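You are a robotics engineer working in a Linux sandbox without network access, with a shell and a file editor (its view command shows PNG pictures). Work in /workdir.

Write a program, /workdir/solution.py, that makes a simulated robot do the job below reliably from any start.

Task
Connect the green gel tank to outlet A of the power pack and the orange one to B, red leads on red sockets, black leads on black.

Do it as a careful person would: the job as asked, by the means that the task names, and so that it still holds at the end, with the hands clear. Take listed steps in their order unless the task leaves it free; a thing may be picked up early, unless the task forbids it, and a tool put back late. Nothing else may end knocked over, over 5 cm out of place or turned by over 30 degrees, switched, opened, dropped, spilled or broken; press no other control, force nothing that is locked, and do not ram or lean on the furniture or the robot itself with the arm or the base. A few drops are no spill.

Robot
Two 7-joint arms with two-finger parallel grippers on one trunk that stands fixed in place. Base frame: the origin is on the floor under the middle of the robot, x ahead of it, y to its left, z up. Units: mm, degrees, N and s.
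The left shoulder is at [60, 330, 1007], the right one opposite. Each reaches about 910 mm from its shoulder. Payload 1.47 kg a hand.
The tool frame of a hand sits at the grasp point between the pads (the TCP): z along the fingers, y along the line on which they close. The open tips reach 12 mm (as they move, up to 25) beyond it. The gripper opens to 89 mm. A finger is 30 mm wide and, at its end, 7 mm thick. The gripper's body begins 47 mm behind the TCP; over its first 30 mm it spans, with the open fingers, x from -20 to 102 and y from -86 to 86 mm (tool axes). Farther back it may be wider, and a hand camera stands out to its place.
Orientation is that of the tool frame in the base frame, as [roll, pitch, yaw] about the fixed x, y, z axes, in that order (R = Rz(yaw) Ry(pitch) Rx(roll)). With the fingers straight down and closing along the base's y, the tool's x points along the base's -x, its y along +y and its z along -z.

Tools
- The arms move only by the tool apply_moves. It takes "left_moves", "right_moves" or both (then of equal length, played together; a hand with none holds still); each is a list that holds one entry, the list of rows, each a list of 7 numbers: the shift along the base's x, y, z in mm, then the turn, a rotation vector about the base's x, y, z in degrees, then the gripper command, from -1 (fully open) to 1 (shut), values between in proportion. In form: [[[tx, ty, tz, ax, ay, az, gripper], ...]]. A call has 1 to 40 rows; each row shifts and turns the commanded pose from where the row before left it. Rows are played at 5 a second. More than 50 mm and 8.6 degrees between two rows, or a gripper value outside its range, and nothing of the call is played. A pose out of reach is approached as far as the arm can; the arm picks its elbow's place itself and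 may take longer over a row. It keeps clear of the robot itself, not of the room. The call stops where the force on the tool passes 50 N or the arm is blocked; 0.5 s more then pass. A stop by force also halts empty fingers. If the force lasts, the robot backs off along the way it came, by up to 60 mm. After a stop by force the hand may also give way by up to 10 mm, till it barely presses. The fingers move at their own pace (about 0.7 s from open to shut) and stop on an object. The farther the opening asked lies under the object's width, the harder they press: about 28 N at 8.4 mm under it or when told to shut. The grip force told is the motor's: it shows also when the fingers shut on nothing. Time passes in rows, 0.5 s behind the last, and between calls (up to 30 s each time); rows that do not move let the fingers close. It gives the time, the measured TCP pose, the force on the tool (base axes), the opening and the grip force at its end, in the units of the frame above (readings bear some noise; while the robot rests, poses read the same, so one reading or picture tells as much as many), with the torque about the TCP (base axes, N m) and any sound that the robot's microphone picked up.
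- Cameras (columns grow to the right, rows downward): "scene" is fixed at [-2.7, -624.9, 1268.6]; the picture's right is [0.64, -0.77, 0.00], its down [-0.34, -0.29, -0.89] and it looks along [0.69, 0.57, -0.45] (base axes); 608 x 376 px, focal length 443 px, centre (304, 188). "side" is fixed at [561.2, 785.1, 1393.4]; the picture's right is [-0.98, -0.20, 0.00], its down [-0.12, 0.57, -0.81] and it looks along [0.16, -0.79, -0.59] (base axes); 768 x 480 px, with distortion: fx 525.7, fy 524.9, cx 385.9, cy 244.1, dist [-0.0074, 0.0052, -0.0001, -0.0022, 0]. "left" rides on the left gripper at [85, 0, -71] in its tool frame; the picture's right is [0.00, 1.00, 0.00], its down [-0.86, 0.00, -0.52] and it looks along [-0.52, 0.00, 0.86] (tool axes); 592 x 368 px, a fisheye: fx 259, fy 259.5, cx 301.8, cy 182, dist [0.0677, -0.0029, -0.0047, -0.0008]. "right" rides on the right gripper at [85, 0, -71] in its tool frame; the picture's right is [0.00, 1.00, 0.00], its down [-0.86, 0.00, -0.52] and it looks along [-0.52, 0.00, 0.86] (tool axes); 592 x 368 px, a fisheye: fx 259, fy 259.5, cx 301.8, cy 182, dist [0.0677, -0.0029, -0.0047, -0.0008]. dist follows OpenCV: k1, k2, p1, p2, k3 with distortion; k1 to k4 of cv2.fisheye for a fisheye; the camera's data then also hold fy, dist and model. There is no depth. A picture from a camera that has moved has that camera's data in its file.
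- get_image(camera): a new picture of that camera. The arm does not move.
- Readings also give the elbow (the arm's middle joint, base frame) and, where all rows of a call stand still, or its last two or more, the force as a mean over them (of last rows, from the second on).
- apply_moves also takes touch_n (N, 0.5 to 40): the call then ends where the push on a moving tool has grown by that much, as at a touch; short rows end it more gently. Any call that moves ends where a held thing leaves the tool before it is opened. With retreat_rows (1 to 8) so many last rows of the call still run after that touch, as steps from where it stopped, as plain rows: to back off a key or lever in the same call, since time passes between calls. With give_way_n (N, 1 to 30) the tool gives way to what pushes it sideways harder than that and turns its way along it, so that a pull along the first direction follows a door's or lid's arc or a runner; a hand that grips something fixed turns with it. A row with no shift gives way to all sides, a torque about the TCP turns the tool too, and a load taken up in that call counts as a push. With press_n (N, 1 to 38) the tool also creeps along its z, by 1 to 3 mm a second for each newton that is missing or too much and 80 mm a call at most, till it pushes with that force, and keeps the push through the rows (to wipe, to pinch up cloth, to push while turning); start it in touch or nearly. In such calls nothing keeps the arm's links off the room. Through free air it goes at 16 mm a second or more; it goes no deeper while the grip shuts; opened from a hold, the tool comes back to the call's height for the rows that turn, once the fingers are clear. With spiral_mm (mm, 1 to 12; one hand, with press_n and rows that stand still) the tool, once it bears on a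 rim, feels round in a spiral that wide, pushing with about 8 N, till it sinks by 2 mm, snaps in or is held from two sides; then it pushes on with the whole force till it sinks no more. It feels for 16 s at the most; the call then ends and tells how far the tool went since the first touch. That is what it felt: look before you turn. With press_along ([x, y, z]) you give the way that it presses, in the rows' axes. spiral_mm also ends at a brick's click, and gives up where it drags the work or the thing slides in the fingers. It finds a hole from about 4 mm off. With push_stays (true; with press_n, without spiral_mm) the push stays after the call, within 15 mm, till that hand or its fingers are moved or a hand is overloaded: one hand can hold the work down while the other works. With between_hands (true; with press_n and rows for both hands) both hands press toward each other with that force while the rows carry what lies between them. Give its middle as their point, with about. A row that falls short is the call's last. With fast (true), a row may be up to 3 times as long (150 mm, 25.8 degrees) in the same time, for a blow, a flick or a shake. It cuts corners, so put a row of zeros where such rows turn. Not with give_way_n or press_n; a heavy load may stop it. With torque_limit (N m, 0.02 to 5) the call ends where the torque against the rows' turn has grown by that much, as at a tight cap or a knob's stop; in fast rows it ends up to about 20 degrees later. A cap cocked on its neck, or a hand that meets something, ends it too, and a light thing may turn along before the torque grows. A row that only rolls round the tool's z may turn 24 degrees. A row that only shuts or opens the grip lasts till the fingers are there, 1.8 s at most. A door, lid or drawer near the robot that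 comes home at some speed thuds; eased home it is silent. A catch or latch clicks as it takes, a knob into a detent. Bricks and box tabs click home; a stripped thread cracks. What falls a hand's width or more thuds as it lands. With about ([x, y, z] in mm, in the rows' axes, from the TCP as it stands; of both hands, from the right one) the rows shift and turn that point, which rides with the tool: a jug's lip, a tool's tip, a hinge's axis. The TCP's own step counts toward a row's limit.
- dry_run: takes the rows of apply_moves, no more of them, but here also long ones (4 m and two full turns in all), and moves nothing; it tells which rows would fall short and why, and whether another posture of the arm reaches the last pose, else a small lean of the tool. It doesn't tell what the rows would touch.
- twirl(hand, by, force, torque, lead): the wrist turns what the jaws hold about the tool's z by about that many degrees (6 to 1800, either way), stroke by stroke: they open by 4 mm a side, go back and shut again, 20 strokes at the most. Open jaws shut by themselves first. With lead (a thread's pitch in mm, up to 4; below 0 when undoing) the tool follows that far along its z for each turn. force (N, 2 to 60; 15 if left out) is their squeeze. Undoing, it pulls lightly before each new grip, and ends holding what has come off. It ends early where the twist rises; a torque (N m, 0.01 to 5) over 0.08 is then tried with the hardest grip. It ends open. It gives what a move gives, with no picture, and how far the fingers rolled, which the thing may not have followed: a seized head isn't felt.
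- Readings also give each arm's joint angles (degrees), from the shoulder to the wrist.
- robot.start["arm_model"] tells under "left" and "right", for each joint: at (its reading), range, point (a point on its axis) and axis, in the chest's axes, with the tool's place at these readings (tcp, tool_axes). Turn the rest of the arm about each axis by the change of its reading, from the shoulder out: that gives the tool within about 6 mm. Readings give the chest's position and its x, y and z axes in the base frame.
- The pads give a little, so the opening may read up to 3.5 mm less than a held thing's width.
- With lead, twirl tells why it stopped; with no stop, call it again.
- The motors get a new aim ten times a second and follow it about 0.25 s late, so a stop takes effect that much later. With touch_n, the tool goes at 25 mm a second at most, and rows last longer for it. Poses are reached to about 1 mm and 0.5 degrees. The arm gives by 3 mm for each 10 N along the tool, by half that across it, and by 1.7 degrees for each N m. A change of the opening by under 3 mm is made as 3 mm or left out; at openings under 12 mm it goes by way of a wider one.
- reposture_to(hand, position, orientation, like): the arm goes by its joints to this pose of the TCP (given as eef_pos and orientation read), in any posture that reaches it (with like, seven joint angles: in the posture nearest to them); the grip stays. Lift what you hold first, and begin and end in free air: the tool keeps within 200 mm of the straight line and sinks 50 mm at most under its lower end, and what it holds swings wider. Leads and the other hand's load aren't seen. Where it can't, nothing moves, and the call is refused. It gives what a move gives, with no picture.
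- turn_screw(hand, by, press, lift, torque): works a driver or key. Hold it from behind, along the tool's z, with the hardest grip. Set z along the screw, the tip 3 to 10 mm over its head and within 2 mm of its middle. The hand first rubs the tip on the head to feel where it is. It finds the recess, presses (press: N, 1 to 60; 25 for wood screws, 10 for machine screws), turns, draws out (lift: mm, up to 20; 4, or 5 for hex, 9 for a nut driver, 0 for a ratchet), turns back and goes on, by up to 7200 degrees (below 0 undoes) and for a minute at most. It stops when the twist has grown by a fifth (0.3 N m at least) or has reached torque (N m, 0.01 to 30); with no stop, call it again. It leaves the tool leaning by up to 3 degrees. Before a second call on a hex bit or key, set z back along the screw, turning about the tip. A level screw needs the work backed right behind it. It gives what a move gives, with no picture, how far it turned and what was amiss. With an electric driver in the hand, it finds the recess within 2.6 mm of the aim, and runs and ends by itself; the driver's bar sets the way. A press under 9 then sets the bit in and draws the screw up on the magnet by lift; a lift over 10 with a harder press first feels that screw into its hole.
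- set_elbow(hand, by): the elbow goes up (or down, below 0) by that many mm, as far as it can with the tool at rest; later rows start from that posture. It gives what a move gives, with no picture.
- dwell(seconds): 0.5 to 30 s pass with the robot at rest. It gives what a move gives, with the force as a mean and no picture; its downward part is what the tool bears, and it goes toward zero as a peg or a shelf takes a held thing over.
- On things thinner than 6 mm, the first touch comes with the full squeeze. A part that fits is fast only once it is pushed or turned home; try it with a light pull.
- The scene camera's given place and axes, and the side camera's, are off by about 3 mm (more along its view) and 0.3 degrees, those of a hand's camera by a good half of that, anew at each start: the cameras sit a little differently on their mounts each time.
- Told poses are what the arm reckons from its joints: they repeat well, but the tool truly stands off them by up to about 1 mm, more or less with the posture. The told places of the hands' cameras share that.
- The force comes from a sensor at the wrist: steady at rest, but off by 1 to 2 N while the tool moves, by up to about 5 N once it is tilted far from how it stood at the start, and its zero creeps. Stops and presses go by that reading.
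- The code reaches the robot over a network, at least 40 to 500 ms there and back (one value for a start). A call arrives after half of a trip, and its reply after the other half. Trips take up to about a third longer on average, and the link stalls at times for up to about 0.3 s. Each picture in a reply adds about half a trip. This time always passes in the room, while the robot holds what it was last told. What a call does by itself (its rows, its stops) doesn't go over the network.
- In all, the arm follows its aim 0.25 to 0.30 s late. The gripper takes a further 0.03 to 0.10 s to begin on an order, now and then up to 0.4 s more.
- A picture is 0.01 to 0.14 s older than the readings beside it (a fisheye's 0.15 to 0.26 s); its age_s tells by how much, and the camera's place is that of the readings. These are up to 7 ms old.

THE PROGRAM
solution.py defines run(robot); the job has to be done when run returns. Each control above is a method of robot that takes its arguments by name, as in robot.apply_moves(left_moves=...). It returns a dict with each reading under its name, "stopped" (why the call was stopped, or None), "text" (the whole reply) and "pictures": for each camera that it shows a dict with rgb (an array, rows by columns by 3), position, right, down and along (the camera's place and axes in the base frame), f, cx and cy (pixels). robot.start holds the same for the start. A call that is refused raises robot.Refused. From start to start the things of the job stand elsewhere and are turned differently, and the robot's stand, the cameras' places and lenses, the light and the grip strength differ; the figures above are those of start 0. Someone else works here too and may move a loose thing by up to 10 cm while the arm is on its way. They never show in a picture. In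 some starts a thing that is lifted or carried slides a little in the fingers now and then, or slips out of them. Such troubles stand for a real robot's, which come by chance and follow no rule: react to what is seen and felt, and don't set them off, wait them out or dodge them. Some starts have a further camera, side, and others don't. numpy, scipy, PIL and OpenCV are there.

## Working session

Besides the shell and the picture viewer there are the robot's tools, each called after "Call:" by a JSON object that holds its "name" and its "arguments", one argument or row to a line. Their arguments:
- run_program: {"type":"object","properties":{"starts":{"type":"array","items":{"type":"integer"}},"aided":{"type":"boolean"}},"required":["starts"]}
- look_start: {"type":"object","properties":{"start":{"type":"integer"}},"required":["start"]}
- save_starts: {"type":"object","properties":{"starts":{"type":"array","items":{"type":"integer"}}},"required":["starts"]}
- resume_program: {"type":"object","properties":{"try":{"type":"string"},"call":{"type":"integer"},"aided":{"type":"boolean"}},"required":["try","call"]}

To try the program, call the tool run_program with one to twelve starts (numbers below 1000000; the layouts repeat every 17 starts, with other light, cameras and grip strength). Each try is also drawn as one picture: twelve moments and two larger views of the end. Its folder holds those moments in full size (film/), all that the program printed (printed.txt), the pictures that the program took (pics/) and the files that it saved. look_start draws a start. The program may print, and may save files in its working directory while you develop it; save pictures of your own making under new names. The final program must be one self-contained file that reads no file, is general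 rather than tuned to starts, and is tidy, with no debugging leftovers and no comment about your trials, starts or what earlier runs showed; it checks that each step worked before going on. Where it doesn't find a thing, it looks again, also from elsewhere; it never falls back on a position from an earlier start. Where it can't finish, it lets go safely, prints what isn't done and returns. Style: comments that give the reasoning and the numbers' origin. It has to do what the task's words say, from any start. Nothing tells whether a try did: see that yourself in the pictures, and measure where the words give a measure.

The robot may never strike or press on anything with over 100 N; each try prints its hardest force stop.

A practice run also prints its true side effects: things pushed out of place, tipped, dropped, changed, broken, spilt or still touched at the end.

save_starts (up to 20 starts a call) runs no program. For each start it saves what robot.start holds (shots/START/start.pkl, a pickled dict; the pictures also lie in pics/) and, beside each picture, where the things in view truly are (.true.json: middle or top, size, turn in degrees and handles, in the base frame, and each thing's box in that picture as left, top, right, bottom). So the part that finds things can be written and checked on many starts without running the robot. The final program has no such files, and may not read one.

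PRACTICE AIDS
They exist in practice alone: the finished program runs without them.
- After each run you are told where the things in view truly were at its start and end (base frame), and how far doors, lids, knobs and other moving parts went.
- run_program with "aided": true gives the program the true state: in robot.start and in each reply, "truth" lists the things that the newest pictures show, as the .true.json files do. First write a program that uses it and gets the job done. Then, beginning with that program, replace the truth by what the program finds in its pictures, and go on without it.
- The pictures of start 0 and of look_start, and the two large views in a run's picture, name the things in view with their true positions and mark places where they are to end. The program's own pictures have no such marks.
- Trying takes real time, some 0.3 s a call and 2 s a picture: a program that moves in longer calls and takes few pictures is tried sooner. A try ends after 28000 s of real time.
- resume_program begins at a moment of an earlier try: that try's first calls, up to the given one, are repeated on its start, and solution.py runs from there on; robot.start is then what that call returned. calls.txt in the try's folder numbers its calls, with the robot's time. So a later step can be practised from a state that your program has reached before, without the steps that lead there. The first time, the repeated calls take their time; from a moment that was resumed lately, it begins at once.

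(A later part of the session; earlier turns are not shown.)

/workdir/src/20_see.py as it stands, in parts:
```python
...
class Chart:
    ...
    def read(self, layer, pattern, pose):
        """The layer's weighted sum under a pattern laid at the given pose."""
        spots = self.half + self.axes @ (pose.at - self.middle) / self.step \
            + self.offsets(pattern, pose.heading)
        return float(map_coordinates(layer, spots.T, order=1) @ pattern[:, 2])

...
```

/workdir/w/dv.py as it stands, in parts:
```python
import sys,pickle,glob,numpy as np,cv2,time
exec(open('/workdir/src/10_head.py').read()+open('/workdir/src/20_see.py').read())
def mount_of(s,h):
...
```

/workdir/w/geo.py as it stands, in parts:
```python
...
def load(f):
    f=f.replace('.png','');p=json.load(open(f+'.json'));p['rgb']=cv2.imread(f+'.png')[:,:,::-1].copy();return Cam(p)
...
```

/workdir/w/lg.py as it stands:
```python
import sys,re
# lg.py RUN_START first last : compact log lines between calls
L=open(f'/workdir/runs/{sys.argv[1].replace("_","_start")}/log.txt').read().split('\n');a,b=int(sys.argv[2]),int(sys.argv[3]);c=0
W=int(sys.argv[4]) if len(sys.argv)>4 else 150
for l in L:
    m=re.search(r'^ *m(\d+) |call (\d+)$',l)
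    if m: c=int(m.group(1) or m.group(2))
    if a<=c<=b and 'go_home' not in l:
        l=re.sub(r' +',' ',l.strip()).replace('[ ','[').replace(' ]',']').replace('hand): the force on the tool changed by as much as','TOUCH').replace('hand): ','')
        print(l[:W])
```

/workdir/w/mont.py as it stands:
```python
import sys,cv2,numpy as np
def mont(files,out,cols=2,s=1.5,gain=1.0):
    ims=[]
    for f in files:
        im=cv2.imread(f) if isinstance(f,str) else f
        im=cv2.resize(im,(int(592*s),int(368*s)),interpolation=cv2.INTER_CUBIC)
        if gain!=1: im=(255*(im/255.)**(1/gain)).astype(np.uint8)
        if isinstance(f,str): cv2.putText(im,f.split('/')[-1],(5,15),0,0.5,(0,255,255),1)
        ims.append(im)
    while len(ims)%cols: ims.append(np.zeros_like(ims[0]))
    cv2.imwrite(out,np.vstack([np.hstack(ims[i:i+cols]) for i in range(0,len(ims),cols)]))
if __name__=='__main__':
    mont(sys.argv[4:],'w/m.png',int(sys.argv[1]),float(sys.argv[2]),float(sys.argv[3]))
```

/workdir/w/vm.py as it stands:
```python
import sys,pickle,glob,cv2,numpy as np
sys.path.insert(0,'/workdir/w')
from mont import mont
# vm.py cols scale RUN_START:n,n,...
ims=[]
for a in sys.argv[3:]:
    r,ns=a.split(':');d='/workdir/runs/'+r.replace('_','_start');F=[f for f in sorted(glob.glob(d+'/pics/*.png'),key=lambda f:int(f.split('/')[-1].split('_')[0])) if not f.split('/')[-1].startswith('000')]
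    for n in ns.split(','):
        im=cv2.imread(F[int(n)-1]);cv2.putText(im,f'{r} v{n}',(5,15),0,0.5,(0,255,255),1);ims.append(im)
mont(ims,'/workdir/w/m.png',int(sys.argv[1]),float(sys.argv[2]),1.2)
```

```bash
cd /workdir && python3 w/lg.py 009_12 101 118 75 | grep -v '^= find_plugs\|^v[0-9]\|^= nearest'; echo ...; python3 w/lg.py 009_12 405 425 150 | grep -v '^= find_plugs\|^v[0-9]\|^= nearest'; echo ...;  python3 w/lg.py 009_12 528 545 150 | grep -v '^= find_plugs\|^v[0-9]\|^= nearest'; grep -n "find_tank.*orange" runs/009_start12/log.txt | sed 's/.*find_tank//' | awk '{print $1,$(NF-4),$(NF-3),$(NF-2),$NF}' | tail -12
```

```text
m101 l t201 3 [620.7 -3.5 801.7] F [-6.7 0.9 1.2] w 11.10 J [6 53 38 76 -34
m102 l t203 3 [621.1 -3.3 801.9] F [-8.5 -0.3 0.4] w 11.10 J [6 53 38 75 -3
m103 l t204 3 [621.8 -3.7 801.5] F [-11.1 0.1 -0.3] w 11.10 J [6 54 38 75 -
m104 l t205 3 [622.8 -3.3 801.8] F [-15.2 -0.1 1.5] w 11.10 J [6 54 38 74 -
m105 l t206 3 [625.6 -2.1 801.4] F [-11.8 -0.7 -1.5] w 11.10 J [6 54 38 74 
m106 l t208 3 [629. -0.4 801.5] F [-14.2 -0.9 -1.2] w 11.10 J [6 54 38 74 -
m107 l t209 3 [632.8 0.6 801.5] F [-14.8 0. 0.] w 11.10 J [6 55 38 72 -34 6
m108 l t210 3 [632.8 0.6 801.6] F [1.1 -1.9 -1.3] w 11.10 J [6 55 38 72 -34
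m109 l t212 3 [632.8 0.5 801.6] F [-0.9 2.7 0.8] w 11.10 J [6 55 37 72 -34 
< push_home False
m110 l t215 14 [585.3 -7.7 800.] F [-0.3 0.3 0.] w 11.10 J [4 48 39 86 -33 
m111 l t216 3 [586.3 -7.2 801.] F [-0.3 0.4 -0.2] w 11.10 J [4 48 39 86 -34
held truth centre in tool [-7. 0.8 21.9] tilt 90
= find_tip v18 [-37.1 -0. 21.7] -> (0.24 [-38. 0.2 21.7])
= find_hole v18 [648.4 -0.6 779.] [1. 0.1 0.] -> (0.32 [648.1 2. 777.9] red
> enter left (green red True) v18 [648.1 2. 777.9] 1 call 112
m113 l t218 5 [601. 2.9 799.7] F [-0.6 0.3 -0.4] w 11.10 J [4 50 38 83 -34 
m114 l t221 12 [608.8 3.3 798.3] F [-0.9 0. 0.] w 11.10 J [4 51 38 81 -34 6
m115 l t222 3 [605.2 4. 799.9] F [-0.6 0.1 0.] w 11.10 J [3 50 39 82 -33 60
m116 l t224 4 [606.4 -3. 799.5] F [-0.5 0.3 -0.3] w 11.10 J [5 51 38 80 -34
m117 l t225 3 [606.1 -2.8 800.2] F [-0.5 0.4 -0.3] w 11.10 J [5 51 38 81 -3
m118 l t226 3 [606.9 -2.1 800.1] F [-0.6 0.4 -0.1] w 11.10 J [5 51 38 81 -3
...
m405 l t764 3 [656.4 31.1 800.6] F [-11. 0.4 -1.1] w 11.60 J [6 55 34 70 -31 63 -143] ez1139
m406 l t765 3 [659.4 31.5 800.3] F [-14.6 2.4 0.5] w 11.10 J [6 56 34 69 -31 64 -144] ez1136
m407 l t767 3 [659.8 31.5 799.8] F [-12. 0.9 -3.1] w 11.10 J [6 55 34 70 -31 63 -143] ez1138
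m408 l t768 3 [664.8 33.8 799.2] F [-11.3 1.4 -3.3] w 11.10 J [6 56 33 69 -31 63 -144] ez1135
m409 l t769 3 [671.2 35.9 799.4] F [-11.8 2. -4.] w 11.10 J [6 57 33 66 -31 64 -145] ez1129
m410 l t771 3 [671.3 35.8 799.4] F [1.7 1.7 -1.1] w 11.10 J [6 57 33 66 -31 65 -145] ez1128
m411 l t773 3 [671.4 35.7 799.4] F [-2.6 1.7 0.] w 11.10 J [7 58 33 65 -31 65 -146] ez1126
< push_home False
m412 l t777 14 [626.5 33.6 800.5] F [-0.5 -0.2 -0.1] w 11.10 J [3 50 35 80 -30 60 -141] ez1162
m413 l t778 3 [625.8 34.5 800.8] F [-0.8 -0.2 -0.5] w 11.10 J [3 49 35 81 -30 60 -141] ez1165
m414 l t780 3 [625.6 33.3 799.6] F [-0.8 0. -0.3] w 11.10 J [3 49 35 81 -30 59 -141] ez1166
held truth centre in tool [-6.4 0.3 17.8] tilt 86
= find_tip v50 [-35.8 0.1 20.5] -> (0.20 [-36.2 -0. 20.5])
= find_hole v50 [686.2 28.4 779.8] [1. -0.1 0.] -> (0.05 [686.7 33.4 784.9] red)
> release_pack right [0.4 0.6 -1.7 0.1 0. 0.] call 415
m416 r t782 8 [792. -6.3 897.6] F [0.2 0.6 -2.] w 5.90 J [11 61 15 48 20 50 -64] ez1104
m417 r t784 3 [792.4 -5.5 898.] F [0.6 0.3 -1.8] w 5.90 J [13 66 14 38 19 57 -61] ez1082
m418 r t786 6 [791.1 -5.8 947.2] F [0.6 0.4 -2.] w 5.90 J [12 67 21 29 9 64 -56] ez1075
m419 r t787 15 [791.7 -6.3 947.8] F [0.6 0.5 -1.9] w 21.90 J [13 70 21 23 9 67 -56] ez1060
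> recover left call 419
> put_down left call 419
m420 l t789 8 [625.3 33.1 909.8] F [-0.5 -0.2 -0.7] w 11.10 J [3 42 38 75 -26 72 -143] ez1196
m421 l t794 22 [477.9 266.7 889.9] F [-0.4 -0.4 -0.5] w 11.10 J [-18 -3 26 134 2 49 -33] ez1301
m422 l t797 9 [625.1 327. 894.8] F [-0.6 0. -0.4] w 11.10 J [-18 23 21 100 -10 58 7] ez1257
m423 l t804 28 [626.3 326.7 765.1] F [-0.8 0.1 0.1] w 11.10 J [-15 36 17 105 -14 42 10] ez1216 TOUCH
m424 l t805 1 [626.4 326.7 765.1] F [-0.7 0. -0.1] w 21.90 J [-15 36 17 105 -14 42 10] ez1216
m425 l t807 7 [625.8 326.5 824.8] F [-0.5 -0.2 -0.4] w 21.90 J [-16 29 18 104 -12 49 8] ez1238
...
m529 l t1038 5 [756.6 357.6 1019.1] F [0.6 -0.6 1.2] w 22.40 J [-12 30 14 75 -7 56 2] ez1234
= find_tank v80 green [666.7 167.5 801.7] (230 180) -> (0.53 ([667.7 167.5 801.7] 180.00))
= find_pack v80 [767.8 -1.7 833.7] (190 200) -> (0.54 ([767.5 -2.4 833.7] -6.67))
m531 l t1047 7 [576.8 416.6 1019.9] F [1. -0.6 1.1] w 22.40 J [-23 -5 12 120 7 45 -16] ez1303
= find_tank v81 green [667.7 167.5 801.7] (230 180) -> (0.60 ([666.7 167.5 801.7] 180.00))
= find_pack v81 [767.5 -2.4 833.7] (190 200) -> (0.09 ([778. 88.1 833.7] -5.53))
< spot_plug ([550.3 233.7 745.7] -5.17 black 0.88 0.00)
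> close_look left ([550.3 233.7 745.7] -5.17 black 0.88 0.00) call 532
m533 l t1052 7 [525.5 296. 895.8] F [-0.4 -0.1 -0.5] w 22.40 J [-15 4 20 124 -2 51 1] ez1295
m535 l t1054 4 [523.4 236.7 855.6] F [-0.3 0.3 0.1] w 22.40 J [-10 10 22 125 -5 46 10] ez1286
< close_look ([548. 234. 745.7] -6.35 black 0.89 0.00)
!! pick_up Trouble('there is no room for the fingers at the plug')
> recover left call 536
m537 l t1056 1 [523.3 236.6 855.5] F [-0.3 0.2 0.] w 22.40 J [-10 10 22 125 -5 46 10] ez1286
m538 l t1058 6 [523.3 237.1 905.8] F [-0.1 0.2 0.] w 22.40 J [-10 5 22 122 -2 54 7] ez1295
m539 l t1060 9 [647.4 317.5 1020.] F [1. -0.5 0.9] w 22.40 J [-14 7 16 107 -3 46 4] ez1291
> connect right (orange red False) call 539
> pick_up right red call 539
> spot_plug right red call 539
m540 r t1061 15 [789.9 -6.6 957.8] F [0.5 0.4 -1.6] w 21.90 J [13 70 22 21 8 68 -55] ez1061
> recover right call 540
m541 r t1062 1 [789.8 -6.5 958.] F [0.6 0.5 -1.9] w 21.90 J [13 70 22 21 8 68 -55] ez1062
m542 r t1064 6 [779.7 -33.6 998.2] F [0.4 0.2 -1.5] w 21.90 J [4 58 30 40 3 64 -55] ez1124
m543 r t1068 14 [647.9 -323.2 1020.8] F [0.8 -0.1 -0.4] w 21.90 J [-8 7 10 106 -2 47 3] ez1291
> pick_up right red call 543
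> spot_plug right red call 543
= find_tank v84 orange [688.3 -202.3 801.7] (230 180) -> (0.69 ([688.5 -202.5 801.7] 174.55))
= find_pack v84 [767.5 -2.4 833.7] (190 200) -> (0.39 ([767.7 -0.8 833.7] -6.77))
< spot_plug ([648.4 -418.5 745.7] -2.96 red 1.00 0.00)
> close_look right ([648.4 -418.5 745.7] -2.96 red 1.00 0.00) call 544
m545 r t1072 7 [623.4 -476.9 895.6] F [0.2 -0.2 -0.1] w 21.90 J [-17 25 3 96 -1 59 -11] ez1250
v105 ([ 610.2 -191.1 113.28))
v106 ([ 611.1 -192.7 113.39))
v109 ([ 609.9 -191.1 113.28))
v110 ([ 611.3 -192.3 113.35))
v111 ([ 609.1 -192.3 113.71))
v114 ([ 609.6 -191.2 113.25))
v115 ([ 611.3 -192.8 113.34))
v118 ([ 609.8 -191. 113.25))
v121 ([ 609.9 -190.8 113.25))
v124 ([ 609.8 -191.1 113.28))
v127 ([ 610. -191. 113.34))
v130 ([ 609.9 -191.3 113.29))
```

```bash
cd /workdir && grep -n "find_tank.*orange" runs/009_start12/log.txt | sed 's/.*find_tank//' | awk '{print $1,$(NF-4),$(NF-3),$(NF-2),$NF}' | head -22 | tr '\n' ';'; echo; python3 w/lg.py 009_12 575 640 140 | grep -v '^= find_plugs\|^v[0-9]\|^= nearest\|^held'
```

```text
v1 (0.06 ([847.8 428.2 169.84));v1 (0.06 ([861.8 207.8 -170.07));v1 (0.06 ([875.9 197.8 -170.17));v1 (0.06 ([889.8 189.3 -170.38));v1 (0.06 ([891.7 302.7 -178.73));v1 (0.05 ([882.6 565.6 -102.21));v1 (0.05 ([896.2 72.4 -78.05));v1 (0.04 ([893.6 152.9 -81.03));v2 ([ 692.4 -248.5 -4.93));v2 ([ 691.6 -235. 174.41));v2 ([ 692.1 -210.6 174.41));v2 ([ 690.6 -205.6 174.55));v2 ([ 689.3 -197.8 174.37));v2 ([ 688.1 -193.7 174.33));v2 ([ 685.8 -188.2 174.26));v2 ([ 688.1 -152.8 175.60));v2 ([ 689.9 -201.9 174.67));v5 (0.06 ([913.7 404.6 -9.93));v5 (0.06 ([927.8 189.5 9.83));v5 (0.06 ([942.1 177.6 9.85));v5 (0.06 ([957.9 156.9 -169.85));v5 (0.06 ([957.6 280.4 1.27));
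m575 r t1121 3 [601. -210.7 847.1] F [0.3 1.1 9.1] w 11.90 J [-48 43 39 126 101 61 -169] ez1194
m576 r t1122 3 [600.9 -210.7 846.1] F [-0.9 -0.5 13.1] w 11.90 J [-48 43 39 126 102 61 -170] ez1193
m577 r t1124 3 [601. -210.7 846.1] F [-0.9 -0.6 13.] w 11.90 J [-48 43 39 126 102 61 -170] ez1193
m578 r t1125 3 [600.9 -210.9 845.6] F [2.4 1.2 14.6] w 11.90 J [-48 43 39 126 101 61 -170] ez1192
m579 r t1126 3 [600.8 -210.6 841.7] F [2.9 1.6 13.2] w 11.90 J [-48 44 39 126 101 61 -170] ez1191 snap
m580 r t1128 3 [600.8 -210.6 841.7] F [2.4 2.1 -7.9] w 11.90 J [-47 44 39 126 102 61 -170] ez1192
m581 r t1129 3 [600.9 -210.6 841.8] F [0.1 0.5 -4.6] w 11.90 J [-47 44 39 126 101 61 -170] ez1191
< push_home True
m582 r t1130 1 [601.2 -210.5 841.2] F [0.8 0.4 -3.3] w 21.60 J [-47 44 39 126 101 61 -170] ez1189
> withdraw right (orange red False) call 582
m583 r t1132 6 [574.6 -247.2 845.4] F [0.8 1. -3.4] w 21.60 J [-52 40 37 130 97 65 -168] ez1206
m584 r t1136 16 [528.8 -313.1 970.4] F [0.8 0.6 -2.7] w 21.60 J [-56 6 36 124 57 73 -59] ez1294
m585 r t1138 10 [648.1 -320.1 1019.4] F [0.4 -0.2 -0.6] w 21.60 J [-42 10 46 106 -10 47 8] ez1289
= unwind right [647.7 -320.8 1019.7] (0 20 0) -> True
> connect right (orange red True) call 586
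> pick_up right red call 586
> spot_plug right red call 586
= find_tank v89 orange [688.5 -202.5 801.7] (230 180) -> (0.70 ([688.9 -203.1 801.7] 174.45))
= find_pack v89 [767.7 -0.8 833.7] (190 200) -> (0.38 ([768.4 -1.5 833.7] -6.82))
< spot_plug ([643.3 -478.1 745.7] 64.61 red 0.59 0.00)
> close_look right ([643.3 -478.1 745.7] 64.61 red 0.59 0.00) call 587
m588 r t1146 13 [633.4 -560.8 896.7] F [0.6 -0.1 0.2] w 21.60 J [-24 32 2 84 -1 64 -86] ez1226
m590 r t1148 4 [630.6 -499.4 855.3] F [0.4 -0.2 0.] w 21.60 J [-20 30 4 94 -2 55 -80] ez1232
< close_look ([641.5 -478.2 745.7] 64.39 red 0.87 0.00)
m592 r t1150 3 [644.8 -472.1 850.1] F [0.6 0. -0.1] w 21.60 J [-17 32 4 93 -3 55 -76] ez1228
m593 r t1154 15 [644.5 -472.7 777.8] F [0.3 0. 0.5] w 21.60 J [-17 38 4 95 -3 46 -76] ez1204
m594 r t1155 3 [643.9 -471.9 778.9] F [0.4 0.1 0.1] w 21.60 J [-17 38 4 95 -3 46 -76] ez1205
m595 r t1156 3 [644.4 -472.5 778.6] F [0.4 -0.1 0.1] w 21.60 J [-17 38 4 95 -3 47 -76] ez1204
m596 r t1159 12 [644.5 -472.7 766.] F [0.7 -0.1 0.4] w 21.60 J [-17 40 4 95 -3 45 -76] ez1199 TOUCH
m597 r t1160 1 [644.5 -472.6 767.1] F [0.4 0.1 -0.4] w 21.60 J [-17 40 4 95 -3 45 -76] ez1199
m598 r t1161 1 [645. -472.1 767.2] F [0.7 -0.2 0.4] w 11.10 J [-17 40 4 95 -3 46 -76] ez1198
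m599 r t1163 7 [644.8 -472.6 807.5] F [0.3 0.4 -0.3] w 11.10 J [-17 36 4 94 -3 50 -76] ez1214
= find_tip v92 [-35.5 0. 20.5] -> (0.19 [-33.3 -0.4 20.5])
m601 r t1165 6 [644.8 -472.7 869.1] F [0.3 0. -0.1] w 11.10 J [-17 31 4 92 -3 58 -76] ez1231
> carry right (orange red True) call 601
m602 r t1172 29 [608. -53.8 907.3] F [0. -4.5 -2.2] w 11.10 J [9 33 24 84 -14 66 -138] ez1226
> approach right (orange red True) call 602
= find_pack v93 [768.4 -1.5 833.7] (190 200) -> (0.52 ([767.7 -1.7 833.7] -6.72))
m604 r t1174 3 [626.4 -52.4 907.7] F [-0.8 -4.1 -1.6] w 11.10 J [10 37 23 78 -15 68 -139] ez1213
m605 r t1177 22 [627.8 -53.4 842.1] F [-0.5 -3.3 1.5] w 11.10 J [10 41 22 82 -17 60 -138] ez1197 TOUCH
m606 r t1180 7 [627.9 -53. 908.1] F [-0.7 -4.4 -1.4] w 11.10 J [9 37 24 78 -15 68 -139] ez1213
m607 l t1181 4 [682.8 248.1 1019.7] F [0.6 -0.2 0.8] w 22.40 J [-7 16 18 96 -10 50 14] ez1275
= find_pack v94 [767.7 -1.7 833.7] (190 200) -> (0.56 ([767.4 -1.3 833.7] -6.69))
m609 r t1183 3 [627.1 -52.8 908.8] F [-0.9 -3.9 -1.6] w 11.10 J [9 37 24 78 -15 68 -139] ez1213
m610 r t1187 22 [627. -53.6 841.3] F [-0.6 -3.5 1.4] w 11.10 J [9 41 23 82 -17 60 -138] ez1196 TOUCH
m611 r t1189 7 [626.7 -52.7 908.5] F [-0.7 -4.3 -1.8] w 11.10 J [9 37 24 78 -16 68 -138] ez1212
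m612 l t1191 5 [647.5 318.4 1019.7] F [0.8 -0.5 0.9] w 22.40 J [-14 7 16 107 -4 46 4] ez1290
m613 l t1192 4 [682.3 248.9 1019.8] F [0.8 -0.4 1.2] w 22.40 J [-7 15 18 97 -10 49 14] ez1277
= find_pack v95 [767.4 -1.3 833.7] (190 200) -> (0.56 ([767.8 -1.3 833.7] -6.66))
m615 r t1194 3 [627.7 -52.9 908.5] F [-0.7 -4. -1.4] w 11.10 J [9 37 24 78 -15 68 -139] ez1213
m616 r t1198 22 [628.4 -53.5 842.6] F [-0.9 -3.6 1.4] w 11.10 J [9 41 23 82 -17 61 -137] ez1196 TOUCH
m617 r t1200 7 [627.6 -53. 908.2] F [-1. -4.8 -2.1] w 11.10 J [9 37 25 78 -15 68 -139] ez1212
m618 l t1202 5 [647.4 318.4 1020.] F [0.6 -0.1 0.8] w 22.40 J [-14 7 16 107 -3 46 3] ez1291
m619 l t1203 4 [683.2 249.2 1019.4] F [0.8 -0.3 1.] w 22.40 J [-7 16 17 96 -10 50 14] ez1275
= find_pack v96 [767.8 -1.3 833.7] (190 200) -> (0.57 ([768. -2.2 833.7] -6.70))
m621 r t1205 3 [627.7 -52.9 908.8] F [-0.5 -3.7 -1.2] w 11.10 J [9 37 25 78 -16 68 -139] ez1212
m622 r t1209 22 [627.7 -53.9 841.5] F [-1. -3.7 1.7] w 11.10 J [9 41 23 82 -18 60 -138] ez1194 TOUCH
m623 r t1211 7 [627.6 -53.6 908.6] F [-1.2 -4. -1.6] w 11.10 J [8 37 25 78 -16 68 -139] ez1213
!! approach Trouble('the socket was not found')
> recover right call 623
> put_down right call 623
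m624 r t1212 3 [628. -53.3 909.3] F [-0.7 -4.1 -1.8] w 11.10 J [8 37 25 78 -16 69 -138] ez1211
m625 r t1217 21 [500.4 -301. 890.3] F [0.2 0. -0.1] w 11.10 J [-6 0 10 130 0 49 -36] ez1300
m626 r t1220 9 [648.4 -363. 893.9] F [0.4 0. 0.] w 11.10 J [-6 27 3 93 -2 60 -2] ez1245
m627 r t1226 27 [649.9 -363.3 774.4] F [0.6 -0.3 1.2] w 11.10 J [-6 37 3 98 -2 45 -2] ez1209 TOUCH
m628 r t1227 1 [648.7 -363.2 773.7] F [0. 0.1 0.2] w 21.90 J [-6 37 3 98 -2 45 -2] ez1210
m629 r t1229 7 [649.1 -363.2 833.9] F [0.6 -0.1 -0.1] w 21.90 J [-6 31 3 97 -2 52 -2] ez1231
m630 r t1230 1 [649.1 -363.2 833.7] F [0.5 0. -0.2] w 21.90 J [-6 31 3 97 -2 52 -2] ez1231
m631 r t1232 6 [648.5 -363. 883.8] F [0.3 0.2 -0.1] w 21.90 J [-6 27 3 94 -2 58 -2] ez1242
m632 r t1234 8 [648.6 -322.6 1019.6] F [0.7 0. -0.5] w 21.90 J [-4 7 5 106 -1 46 1] ez1291
> pick_up right red call 632
> spot_plug right red call 632
= find_tank v97 orange [688.9 -203.1 801.7] (230 180) -> (0.60 ([627.4 -190.8 801.7] 124.43))
= find_pack v97 [768. -2.2 833.7] (190 200) -> (0.39 ([768. -0.8 833.7] -6.80))
m634 r t1242 5 [757.9 -362. 1019.9] F [0. 0. -0.3] w 21.90 J [-5 30 3 74 -1 56 -2] ez1235
= find_tank v98 orange [627.4 -190.8 801.7] (230 180) -> (0.47 ([627.9 -191.6 801.7] 124.53))
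= find_pack v98 [768. -0.8 833.7] (190 200) -> (0.39 ([767.4 -1.8 833.7] -6.91))
m636 r t1250 7 [577.8 -422.1 1019.7] F [0.8 0.4 -0.1] w 21.90 J [-12 -5 1 120 6 45 -15] ez1302
= find_tank v99 orange [627.9 -191.6 801.7] (230 180) -> (0.72 ([626.8 -191.2 801.7] 124.50))
= find_pack v99 [767.4 -1.8 833.7] (190 200) -> (0.07 ([767.2 -3.1 833.7] -6.57))
< spot_plug ([648.3 -364.1 745.7] 4.81 red 0.77 0.15)
> close_look right ([648.3 -364.1 745.7] 4.81 red 0.77 0.15) call 637
m638 r t1254 6 [623.5 -425.9 895.4] F [0.5 0.1 0.] w 21.90 J [-11 23 1 98 0 59 -14] ez1255
m640 r t1257 4 [620.9 -366.7 856.2] F [0.1 0. 0.2] w 21.90 J [-6 24 2 104 -2 52 -6] ez1252
< close_look ([645.1 -364.1 745.7] 5.08 red 0.83 0.15)
```

```bash
cd /workdir && python3 w/lg.py 009_2 350 356 140 | grep -v '^v[0-9]\|^held'; echo ...; python3 w/lg.py 009_2 396 408 200 | grep -v '^m[0-9]\|^held' | cut -c1-190; echo ...; python3 w/lg.py 009_10 93 104 200 | grep -v '^m[0-9]\|^held' | cut -c1-190; echo ...; python3 w/lg.py 009_10 256 276 150 | grep -v '^held'
```

```text
m351 r t636 5 [593. -86. 799.8] F [-0.3 0.4 0.8] w 11.30 J [11 35 16 99 -12 48 -150] ez1219
= find_tip v61 [-36.3 -0.2 20.5] -> (0.25 [-36.2 -0.2 20.5])
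= find_hole v61 [653.8 -79.1 788.7] [1. 0. 0.] -> (0.51 [653.9 -83.8 779.6] red)
< approach (v61 [653.9 -83.8 779.6])
> hold_pack left call 352
m353 l t640 15 [750.1 -4.7 913.9] F [0.2 -0.4 -0.4] w 4.90 J [8 51 21 64 16 45 -61] ez1155
m354 l t645 18 [750.8 -4.5 863.8] F [-0.1 0.3 2.4] w 4.90 J [8 54 21 66 16 40 -63] ez1137
!! hold_pack Trouble('the top of the pack was not felt')
> release_pack left None call 354
m355 l t646 6 [750.6 -4.4 912.2] F [0.3 -0.2 -0.4] w 4.90 J [8 51 21 64 15 46 -60] ez1153
m356 l t650 16 [606. 310.8 1026.2] F [0.1 0. -0.2] w 22.00 J [2 -1 0 115 -1 46 3] ez1301
> recover right call 356
> put_down right call 356
...
v71 right (b [640 -276 746] -109 90) (b [625 -318 746] -110 90) (r [591 -189 834] 31 0) (r [627 -353 746] 45 90)
= find_plugs v71 [629.2 -355.4 759.1] (130 130) -> (([628. -325.2 759.1] -21.76 black 1.01 0.01) ([629.2 -357.5 759.1] -46.23 red 0.98 0.00) ([641.8 -285.3 759.1] -21.90 black 0.79 0.24))
v72 right (b [640 -276 746] -109 90) (b [625 -318 746] -110 90) (r [591 -189 834] 31 0) (r [627 -353 746] 45 90)
= find_plugs v72 [629.2 -357.5 759.1] (130 130) -> (([628.2 -323.1 759.1] -21.28 black 1.06 0.07) ([629.4 -355.5 759.1] -46.58 red 1.06 0.00) ([642.2 -284.3 759.1] -22.21 black 0.85 0.20))
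= nearest_point ([667.8 -458.8 980.8] [629.2 -357.5 759.1]) ([668.7 -401.2 938.1] [629.4 -355.5 759.1]) -> ([627.4 -353.1 749.4] 0.20)
!! close_look Trouble('two views of the plug do not agree')
> recover right call 400
> pick_up right red call 403
> spot_plug right red call 403
v73 right (b [640 -276 746] -109 90) (b [625 -318 746] -110 90) (r [591 -189 834] 31 0) (r [627 -353 746] 45 90)
= find_tank v73 orange [670.9 -193.5 815.1] (230 180) -> (0.57 ([670.7 -193.8 815.1] -178.64))
= find_pack v73 [720.4 -27.4 847.1] (190 200) -> (0.45 ([720.1 -26.8 847.1] 2.25))
= find_plugs v73 [670.1 -347.4 759.1] (260 330) -> (([626.8 -317.7 759.1] -20.35 black 1.11 0.06) ([641. -277.4 759.1] -21.35 black 1.06 0.05) ([628.3 -352.1 759.1] -45.98 red 1.03 0.00) ([7
< spot_plug ([628.3 -352.1 759.1] -45.98 red 1.03 0.00)
> close_look right ([628.3 -352.1 759.1] -45.98 red 1.03 0.00) call 404
v74 right (b [640 -276 746] -109 90) (b [625 -318 746] -110 90) (r [591 -189 834] 31 0) (r [627 -353 746] 45 90)
= find_plugs v74 [628.3 -352.1 759.1] (130 130) -> (([627.5 -325. 759.1] -21.51 black 1.03 0.01) ([628.5 -357.3 759.1] -46.26 red 0.99 0.00) ([641.4 -285.2 759.1] -21.80 black 0.81 0.22))
v75 right (b [640 -276 746] -109 90) (b [625 -318 746] -110 90) (r [591 -189 834] 31 0) (r [627 -353 746] 45 90)
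= find_plugs v75 [628.5 -357.3 759.1] (130 130) -> (([628.2 -322.9 759.1] -21.20 black 1.06 0.07) ([629.4 -355.3 759.1] -46.26 red 1.00 0.00) ([641.9 -284. 759.1] -22.18 black 0.84 0.21))
= nearest_point ([666.7 -456. 979.7] [628.5 -357.3 759.1]) ([668. -400.5 939.] [629.4 -355.3 759.1]) -> ([626.8 -352.5 748.3] 0.44)
...
v24 left (r [608 325 746] 46 90) (r [607 323 759] 93 105) (b [629 376 746] -86 90) (b [626 421 746] -86 90)
= find_plugs v24 [598.7 328.2 740.2] (130 130) -> (([626.8 375.7 740.2] 3.38 black 1.05 0.00) ([623.8 421.2 740.2] 2.43 black 0.98 0.00) ([597.2 317.5 740.2] 12.53 red 0.77 0.26) ([605.9 324
v25 left (r [608 325 746] 46 90) (r [607 323 759] 93 105) (b [629 376 746] -86 90) (b [626 421 746] -86 90)
= find_plugs v25 [605.9 324. 740.2] (130 130) -> (([627.1 378.5 740.2] 1.74 black 0.80 0.04) ([598.2 328.2 740.2] 3.38 red 0.71 0.21) ([625.9 424.5 740.2] 1.82 black 0.66 0.09))
= nearest_point ([657.7 391.8 962.5] [605.9 324. 740.2]) ([649.2 284.1 921.5] [598.2 328.2 740.2]) -> ([604.4 326.1 749.2] 7.11)
!! close_look Trouble('two views of the plug do not agree')
> recover left call 96
> pick_up left red call 99
> spot_plug left red call 99
v26 left (r [608 325 746] 46 90) (r [607 323 759] 93 105) (b [629 376 746] -86 90) (b [626 421 746] -86 90)
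= find_tank v26 green [644.5 154.3 796.2] (230 180) -> (0.70 ([644.6 154.3 796.2] 178.85))
= find_pack v26 [711.4 -32.3 828.2] (190 200) -> (0.48 ([711.5 -32.7 828.2] -5.14))
= find_plugs v26 [660.9 288.1 740.2] (260 330) -> (([630.9 377. 740.2] 2.32 black 1.09 0.00) ([627.9 422.1 740.2] 2.39 black 1.01 0.00) ([604.7 325. 740.2] 5.75 red 0.72 0.23))
< spot_plug ([604.7 325. 740.2] 5.75 red 0.72 0.23)
> close_look left ([604.7 325. 740.2] 5.75 red 0.72 0.23) call 100
v27 left (r [608 325 746] 46 90) (r [607 323 759] 93 105) (b [629 376 746] -86 90) (b [626 421 746] -86 90)
= find_plugs v27 [604.7 325. 740.2] (130 130) -> (([626.6 375.6 740.2] 3.38 black 1.02 0.00) ([623.6 421. 740.2] 2.61 black 0.97 0.00) ([596.9 317.2 740.2] 12.63 red 0.79 0.25) ([606.7 323.1
v28 left (r [608 325 746] 46 90) (r [607 323 759] 93 105) (b [629 376 746] -86 90) (b [626 421 746] -86 90)
= find_plugs v28 [606.7 323.1 740.2] (130 130) -> (([627.6 378.3 740.2] 2.25 black 0.82 0.02) ([598.6 328.3 740.2] 3.40 red 0.75 0.21) ([624.7 424.2 740.2] 2.40 black 0.66 0.10))
= nearest_point ([663. 391.2 962.3] [606.7 323.1 740.2]) ([648.8 282. 921.6] [598.6 328.3 740.2]) -> ([605.3 325.6 750.1] 7.56)
...
m256 r t501 3 [578.4 -221.5 847.5] F [0. 0.4 5.5] w 12.00 J [-36 35 24 131 105 72 -168] ez1220
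m257 r t502 3 [578.2 -221.2 844.1] F [1.2 0.2 6.] w 12.00 J [-36 35 24 131 106 72 -169] ez1220
m258 r t504 3 [578.3 -221.8 842.3] F [1.1 -0.4 11.5] w 12.00 J [-36 36 24 130 105 73 -168] ez1216
m259 r t505 3 [578.2 -221.9 841.6] F [-1.8 -0.7 15.2] w 12.00 J [-36 36 24 130 104 73 -168] ez1215
m260 r t506 3 [578.2 -221.7 841.4] F [-1.9 -0.4 16.2] w 12.00 J [-36 36 24 131 105 72 -169] ez1216
m261 r t508 3 [578.3 -221.6 839.3] F [1.1 0.2 15.1] w 12.00 J [-36 36 24 131 105 72 -169] ez1214
m262 r t509 3 [578.3 -221.6 837.4] F [0.3 0.3 19.6] w 12.00 J [-36 37 23 130 105 72 -169] ez1213 snap
m263 r t510 3 [578.3 -221.5 837.5] F [1.2 0.4 -2.8] w 12.00 J [-36 36 23 130 105 72 -169] ez1214
m264 r t512 3 [578.3 -221.5 837.5] F [0.5 0.3 -4.6] w 12.00 J [-36 36 23 130 105 72 -169] ez1214
< push_home True
m265 r t513 1 [578.4 -221.5 837.6] F [-0.2 -0.1 -0.2] w 21.60 J [-36 36 23 130 105 72 -169] ez1214
> withdraw right (orange red False) call 265
m266 r t515 6 [552.3 -257.7 841.3] F [0.1 0. -0.3] w 21.60 J [-40 34 20 134 99 77 -168] ez1222
m267 r t519 16 [506.4 -324.4 965.2] F [0. -0.3 -0.2] w 21.60 J [-41 3 17 127 57 76 -63] ez1297
m268 r t522 10 [591.7 -345.2 1014.1] F [-0.1 -0.3 -0.6] w 21.60 J [-35 -4 33 120 4 44 -5] ez1301
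= unwind right [592. -346.1 1014.2] (0 20 0) -> True
> connect right (orange red True) call 269
> pick_up right red call 269
> spot_plug right red call 269
v64 right (b [661 -316 746] -73 90) (b [674 -358 746] -73 90) (r [590 -205 834] -32 0) (r [575 -453 746] -38 90)
= find_tank v64 orange [665. -205.6 796.2] (230 180) -> (0.73 ([664.2 -205.1 796.2] -179.55))
= find_pack v64 [712. -26.1 828.2] (190 200) -> (0.46 ([712.3 -25.6 828.2] -4.65))
= find_plugs v64 [661.7 -345.9 740.2] (260 330) -> (([676.6 -358.9 740.2] 17.14 black 1.05 0.01) ([663. -315.6 740.2] 16.51 black 0.96 0.08) ([573.9 -
< spot_plug ([573.9 -456.5 740.2] 51.58 red 0.72 0.00)
> close_look right ([573.9 -456.5 740.2] 51.58 red 0.72 0.00) call 270
m271 r t529 11 [558.7 -536.4 890.7] F [0. -0.2 -0.3] w 21.60 J [-16 18 -7 107 3 55 -76] ez1269
v65 right (b [661 -316 746] -73 90) (b [674 -358 746] -73 90) (r [590 -205 834] -32 0) (r [575 -453 746] -38 90)
= find_plugs v65 [573.9 -456.5 740.2] (130 130) -> (([574.2 -453.2 740.2] 50.40 red 1.05 0.00))
m273 r t532 4 [557.8 -472. 850.3] F [-0.2 -0.2 -0.2] w 21.60 J [-11 17 -5 115 1 47 -67] ez1271
v66 right (b [661 -316 746] -73 90) (b [674 -358 746] -73 90) (r [590 -205 834] -32 0) (r [575 -453 746] -38 90)
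= find_plugs v66 [574.2 -453.2 740.2] (130 130) -> (([572.7 -455.9 740.2] 51.39 red 1.13 0.00))
= nearest_point ([612.4 -468.8 961.4] [574.2 -453.2 740.2]) ([612.9 -404.4 920.2] [572.7 -455.9 740.2]) -> ([575. -453.7 748.1] 1.10)
< close_look ([572.7 -455.9 740.2] 51.39 red 1.13 0.00)
m275 r t534 3 [577.3 -451. 844.2] F [0.1 -0.2 -0.2] w 21.60 J [-10 20 -4 112 2 48 -66] ez1264
m276 r t537 15 [577.1 -450.8 774.] F [0.1 -0.2 0.] w 21.60 J [-10 28 -3 114 2 38 -66] ez1242
```

```bash
cd /workdir && python3 w/vm.py 3 0.72 009_12:89,93,97,12,16,80 && ls runs/009_start12/film
```

```text
00_0s.png
01_63s.png
02_100s.png
03_167s.png
04_234s.png
05_367s.png
06_510s.png
07_741s.png
08_874s.png
09_1084s.png
10_1273s.png
11_1542s.png
```

View /workdir/w/m.png

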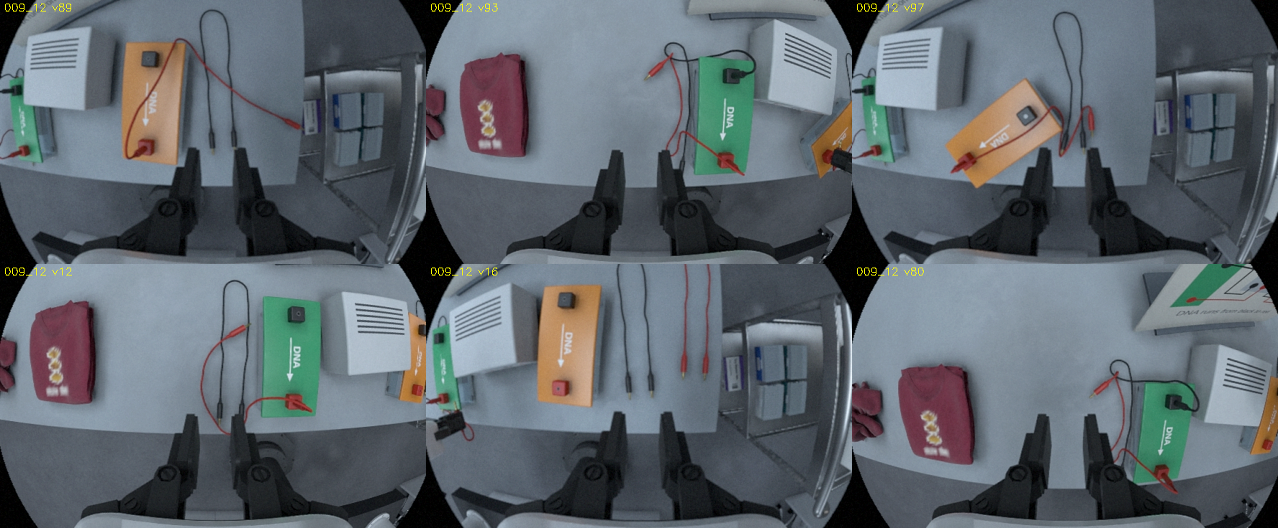

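```bash
cd /workdir && python3 - <<'E'
import json,glob,numpy as np
for s in range(17):
    T={}
    for f in glob.glob(f'shots/{s}/pics/*.true.json')+glob.glob(f'shots/{s}/*.true.json'):
        J=json.load(open(f))
        for t in (J if isinstance(J,list) else J.get('things',J.get('truth'))):
            T[(t['name'],tuple(np.round(t['centre'],0)))]=t
    T=list(T.values())
    if s==0: print({t['name'] for t in T}); print([t for t in T if 'lead' in t['name']][0])
    tk=sorted([t for t in T if 'tank' in t['name']],key=lambda t:-t['centre'][1])
    out=f'{s:2d} '
    for side,k in zip((1,-1),tk):
        P=sorted([t for t in T if 'plug' in t['name'] and side*(t['centre'][1]-k['centre'][1])>0],key=lambda t:side*t['centre'][1])
        L=[t for t in T if 'lead' in t['name'] and side*(t['centre'][1]-k['centre'][1])>0]
        out+=f"| T{k['centre'][0]:.0f},{k['centre'][1]:.0f} "+' '.join(f"{t['name'][0]}{t['centre'][0]:.0f},{side*(t['centre'][1]-k['centre'][1])-55:.0f},{side*((t['yaw']+90+180)%360-180):+.0f}" for t in P)+' '+''.join(f"{t['name'][0]}{t['centre'][2]-740:.0f}" for t in L)+' '
    print(out)
E
```

```text
{'electrophoresis tank', 'black lead', 'black banana plug', 'red banana plug', 'red lead', 'gel power pack'}
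{'name': 'red lead', 'centre': [707.0, 269.0, 743.0], 'corners': [[802.0, 238.0, 743.0], [803.0, 292.0, 746.0], [584.0, 293.0, 746.0], [583.0, 248.0, 746.0]], 'top_z': 746.0, 'box': [336, 191, 386, 278]}
 0 | T670,157 r556,36,-1 b630,77,-1 r557,81,-1 b631,123,-1 r3b2 
 1 | T678,60 r613,41,+4 r610,86,+4 b667,202,+14 b657,246,+14 r2b2 | T676,-319 b600,35,-2 b605,77,-12 r683,131,-35 r706,167,-42 b3r5 
 2 | T666,-187 r637,392,+7 r636,432,+3 b575,475,-22 b593,519,-20 r3b4 
 3 | T679,215 r650,53,-1 r651,98,-1 b606,147,-7 b611,192,-7 r2b2 | T652,-147 b643,55,+1 b642,99,+1 r588,147,-3 r591,192,-3 b2r2 
 4 | T657,166 r551,53,+0 r551,98,+0 b645,134,+11 b637,178,+11 r2b2 | T662,-198 b663,72,-21 b679,114,-21 r570,135,-30 r592,174,-30 b2r2 
 5 | T667,163 r567,40,+20 r551,83,+20 b651,124,+15 b639,167,+15 r2b2 
 6 | T672,156 r554,58,+7 r548,102,+7 b634,188,-11 b643,232,-11 r2b2 
 7 | T662,-108 r561,421,-10 r569,465,-10 b600,528,+4 b597,573,+4 r2b2 
 8 | T643,170 r565,47,-12 r574,91,-12 b605,143,-24 b624,184,-24 r2b2 | T659,-205 b613,47,-16 b625,91,-16 r569,145,-22 r586,186,-22 b3r2 
 9 | T666,159 r594,52,-12 r603,96,-12 b571,136,-6 b575,181,-6 r2b2 
10 | T645,154 r653,42,-3 r655,87,-3 b629,167,+4 b626,212,+4 r2b2 
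11 | T682,159 r668,57,+21 r652,100,+16 b646,162,+8 b645,207,+1 r3b2 | T654,-207 b667,61,-28 b688,101,-28 r606,126,+8 r600,170,+8 b2r2 
12 | T665,165 b551,29,-3 r687,50,+26 b554,74,-3 r667,90,+26 r2b2 | T687,-201 b605,52,-4 b608,97,-4 r646,161,+2 r645,206,+2 b2r2 
13 | T640,163 r557,38,-13 r567,82,-13 b645,184,-30 b668,223,-30 r2b2 | T681,-202 b662,57,-2 r569,101,+6 b663,102,-2 r564,146,+6 b2r2 
14 | T659,161 r616,45,-18 r630,88,-18 b629,166,+26 b609,206,+26 r2b2 | T686,-192 b643,63,+6 b660,99,-4 r622,162,-15 r636,202,-25 b5r3 
15 | T650,147 r641,62,-6 r645,107,-6 b578,175,-13 b587,219,-13 r2b2 | T686,-206 b556,48,-24 b574,89,-24 r651,136,-23 r669,178,-23 b2r2 
16 | T664,-156 r625,412,+27 r604,453,+27 b651,564,-30 b699,599,-24 r2b4 
```

```bash
cd /workdir && cat > w/ins.py <<'E'
import re,sys,numpy as np
exec(open('/workdir/src/10_head.py').read())
def tool_axes(a): return Rotation.from_euler('ZYX',[a[0],-a[1],a[2]],degrees=True).as_matrix()*[1,-1,-1]
num=lambda s:np.array([float(x) for x in re.findall(r'-?\d+\.?\d*',s)])
for run in sys.argv[1:]:
    L=open(f'/workdir/runs/{run.replace("_","_start")}/log.txt').read().split('\n');tip=None;tips=[]
    for i,l in enumerate(L):
        if '> pick_up' in l: tips=[]
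        if '= find_tip' in l: n=num(l.split('->')[1]);tip=n[1:];tips.append((round(n[1],1),n[0]))
        if 'held truth' in l: tr=num(l)
        if '> push_home' in l:
            hand=l.split()[2];n=num(l);hole=n[:3];inw=n[3:6];side=1 if hand=='left' else -1
            R=tool_axes((0,90,-55*side)) if inw[2]<-0.5 else tool_axes((np.degrees(np.arctan2(inw[1],inw[0]))+180,0,0))
            P=[];j=i+1
            while L[j].strip().startswith('m'):
                P.append(R.T@(num(L[j])[3:6]+R@tip-hole));j+=1
            P=np.array(P);k=np.argmin(abs(P[:,0]+10.5))
            print(run,hand[0],'T' if inw[2]<-.5 else 'P','off y,z',np.round(P[k,1:],1),'end',np.round(P[-1,0],1),L[j].split()[-1],'tips',tips[:1],tips[-1],'z',tip[2],'true',np.round(tr[0]-29,1),tr[2],tr[3])
E
python3 w/ins.py 009_1 009_2 009_10 009_12 | sed 's/np.float64//g' | cut -c1-150; cat runs/009_start12/*.txt | grep -i -m3 "side effect"; ls runs/009_start12
```

```text
009_1 l T off y,z [-0.2 -0.7] end -15.6 True tips [((-37.8), (0.21))] ((-37.0), (0.22)) z 20.5 true -38.5 18.7 1.0
009_1 l P off y,z [0.3 2.2] end -20.6 False tips [((-35.6), (0.23))] ((-36.8), (0.25)) z 20.5 true -35.7 21.9 92.0
009_1 l P off y,z [ 0.7 -0.4] end -21.0 False tips [((-35.6), (0.23))] ((-36.0), (0.22)) z 20.5 true -35.2 21.8 92.0
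009_1 l P off y,z [ 1.  -0.7] end -21.8 False tips [((-35.6), (0.23))] ((-35.3), (0.2)) z 20.5 true -35.3 22.5 92.0
009_1 r T off y,z [ 0.2 -0.7] end -15.8 True tips [((-32.1), (0.19))] ((-33.2), (0.26)) z 20.5 true -34.4 19.9 1.0
009_2 r T off y,z [0.7 0.3] end -15.7 True tips [((-34.3), (0.21))] ((-34.7), (0.3)) z 20.5 true -35.4 20.6 0.0
009_10 r T off y,z [-0.2  1.7] end -15.8 True tips [((-39.6), (0.18))] ((-39.7), (0.2)) z 26.1 true -31.7 21.0 0.0
009_10 r P off y,z [-0.2  0.7] end -16.0 True tips [((-37.5), (0.18))] ((-38.0), (0.21)) z 25.7 true -31.7 19.3 89.0
009_10 r T off y,z [-0.3  0.9] end -15.7 True tips [((-38.9), (0.18))] ((-40.2), (0.37)) z 26.4 true -30.6 21.2 1.0
009_10 r P off y,z [-0.9  0.6] end -22.3 False tips [((-37.9), (0.21))] ((-37.9), (0.2)) z 25.8 true -31.1 22.2 93.0
009_12 l T off y,z [ 0.9 -1.3] end -15.5 True tips [((-35.7), (0.2))] ((-34.7), (0.18)) z 20.5 true -36.8 19.2 0.0
009_12 l P off y,z [-0.4 -0.8] end -21.7 False tips [((-35.7), (0.26))] ((-37.1), (0.22)) z 21.7 true -35.4 21.9 90.0
009_12 l P off y,z [-0.1 -1.8] end -21.8 False tips [((-35.7), (0.26))] ((-38.0), (0.24)) z 21.7 true -36.0 21.9 90.0
009_12 l P off y,z [-0.4 -0.4] end -21.8 False tips [((-35.7), (0.26))] ((-36.4), (0.23)) z 21.7 true -35.4 21.4 89.0
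009_12 l P off y,z [2.6 0.1] end -21.6 False tips [((-34.7), (0.18))] ((-35.9), (0.24)) z 24.4 true -34.8 21.1 85.0
009_12 l P off y,z [ 1.3 -0.2] end -23.8 False tips [((-33.9), (0.17))] ((-34.4), (0.25)) z 23.4 true -35.6 21.6 83.0
009_12 l P off y,z [3.8 0.2] end -22.1 False tips [((-34.2), (0.17))] ((-35.2), (0.26)) z 20.5 true -37.5 18.5 81.0
009_12 l P off y,z [0.6 0.5] end -20.3 False tips [((-33.8), (0.17))] ((-35.8), (0.28)) z 20.5 true -36.0 17.8 83.0
009_12 l T off y,z [ 0.4 -0.8] end -16.2 True tips [((-36.2), (0.19))] ((-35.4), (0.3)) z 20.5 true -36.9 18.7 0.0
009_12 r T off y,z [0.3 0.8] end -15.6 True tips [((-35.8), (0.18))] ((-36.5), (0.28)) z 20.5 true -36.0 20.2 0.0
calls.txt
film
film.png
log.txt
pics
printed.txt
solution.py
views.pkl
```

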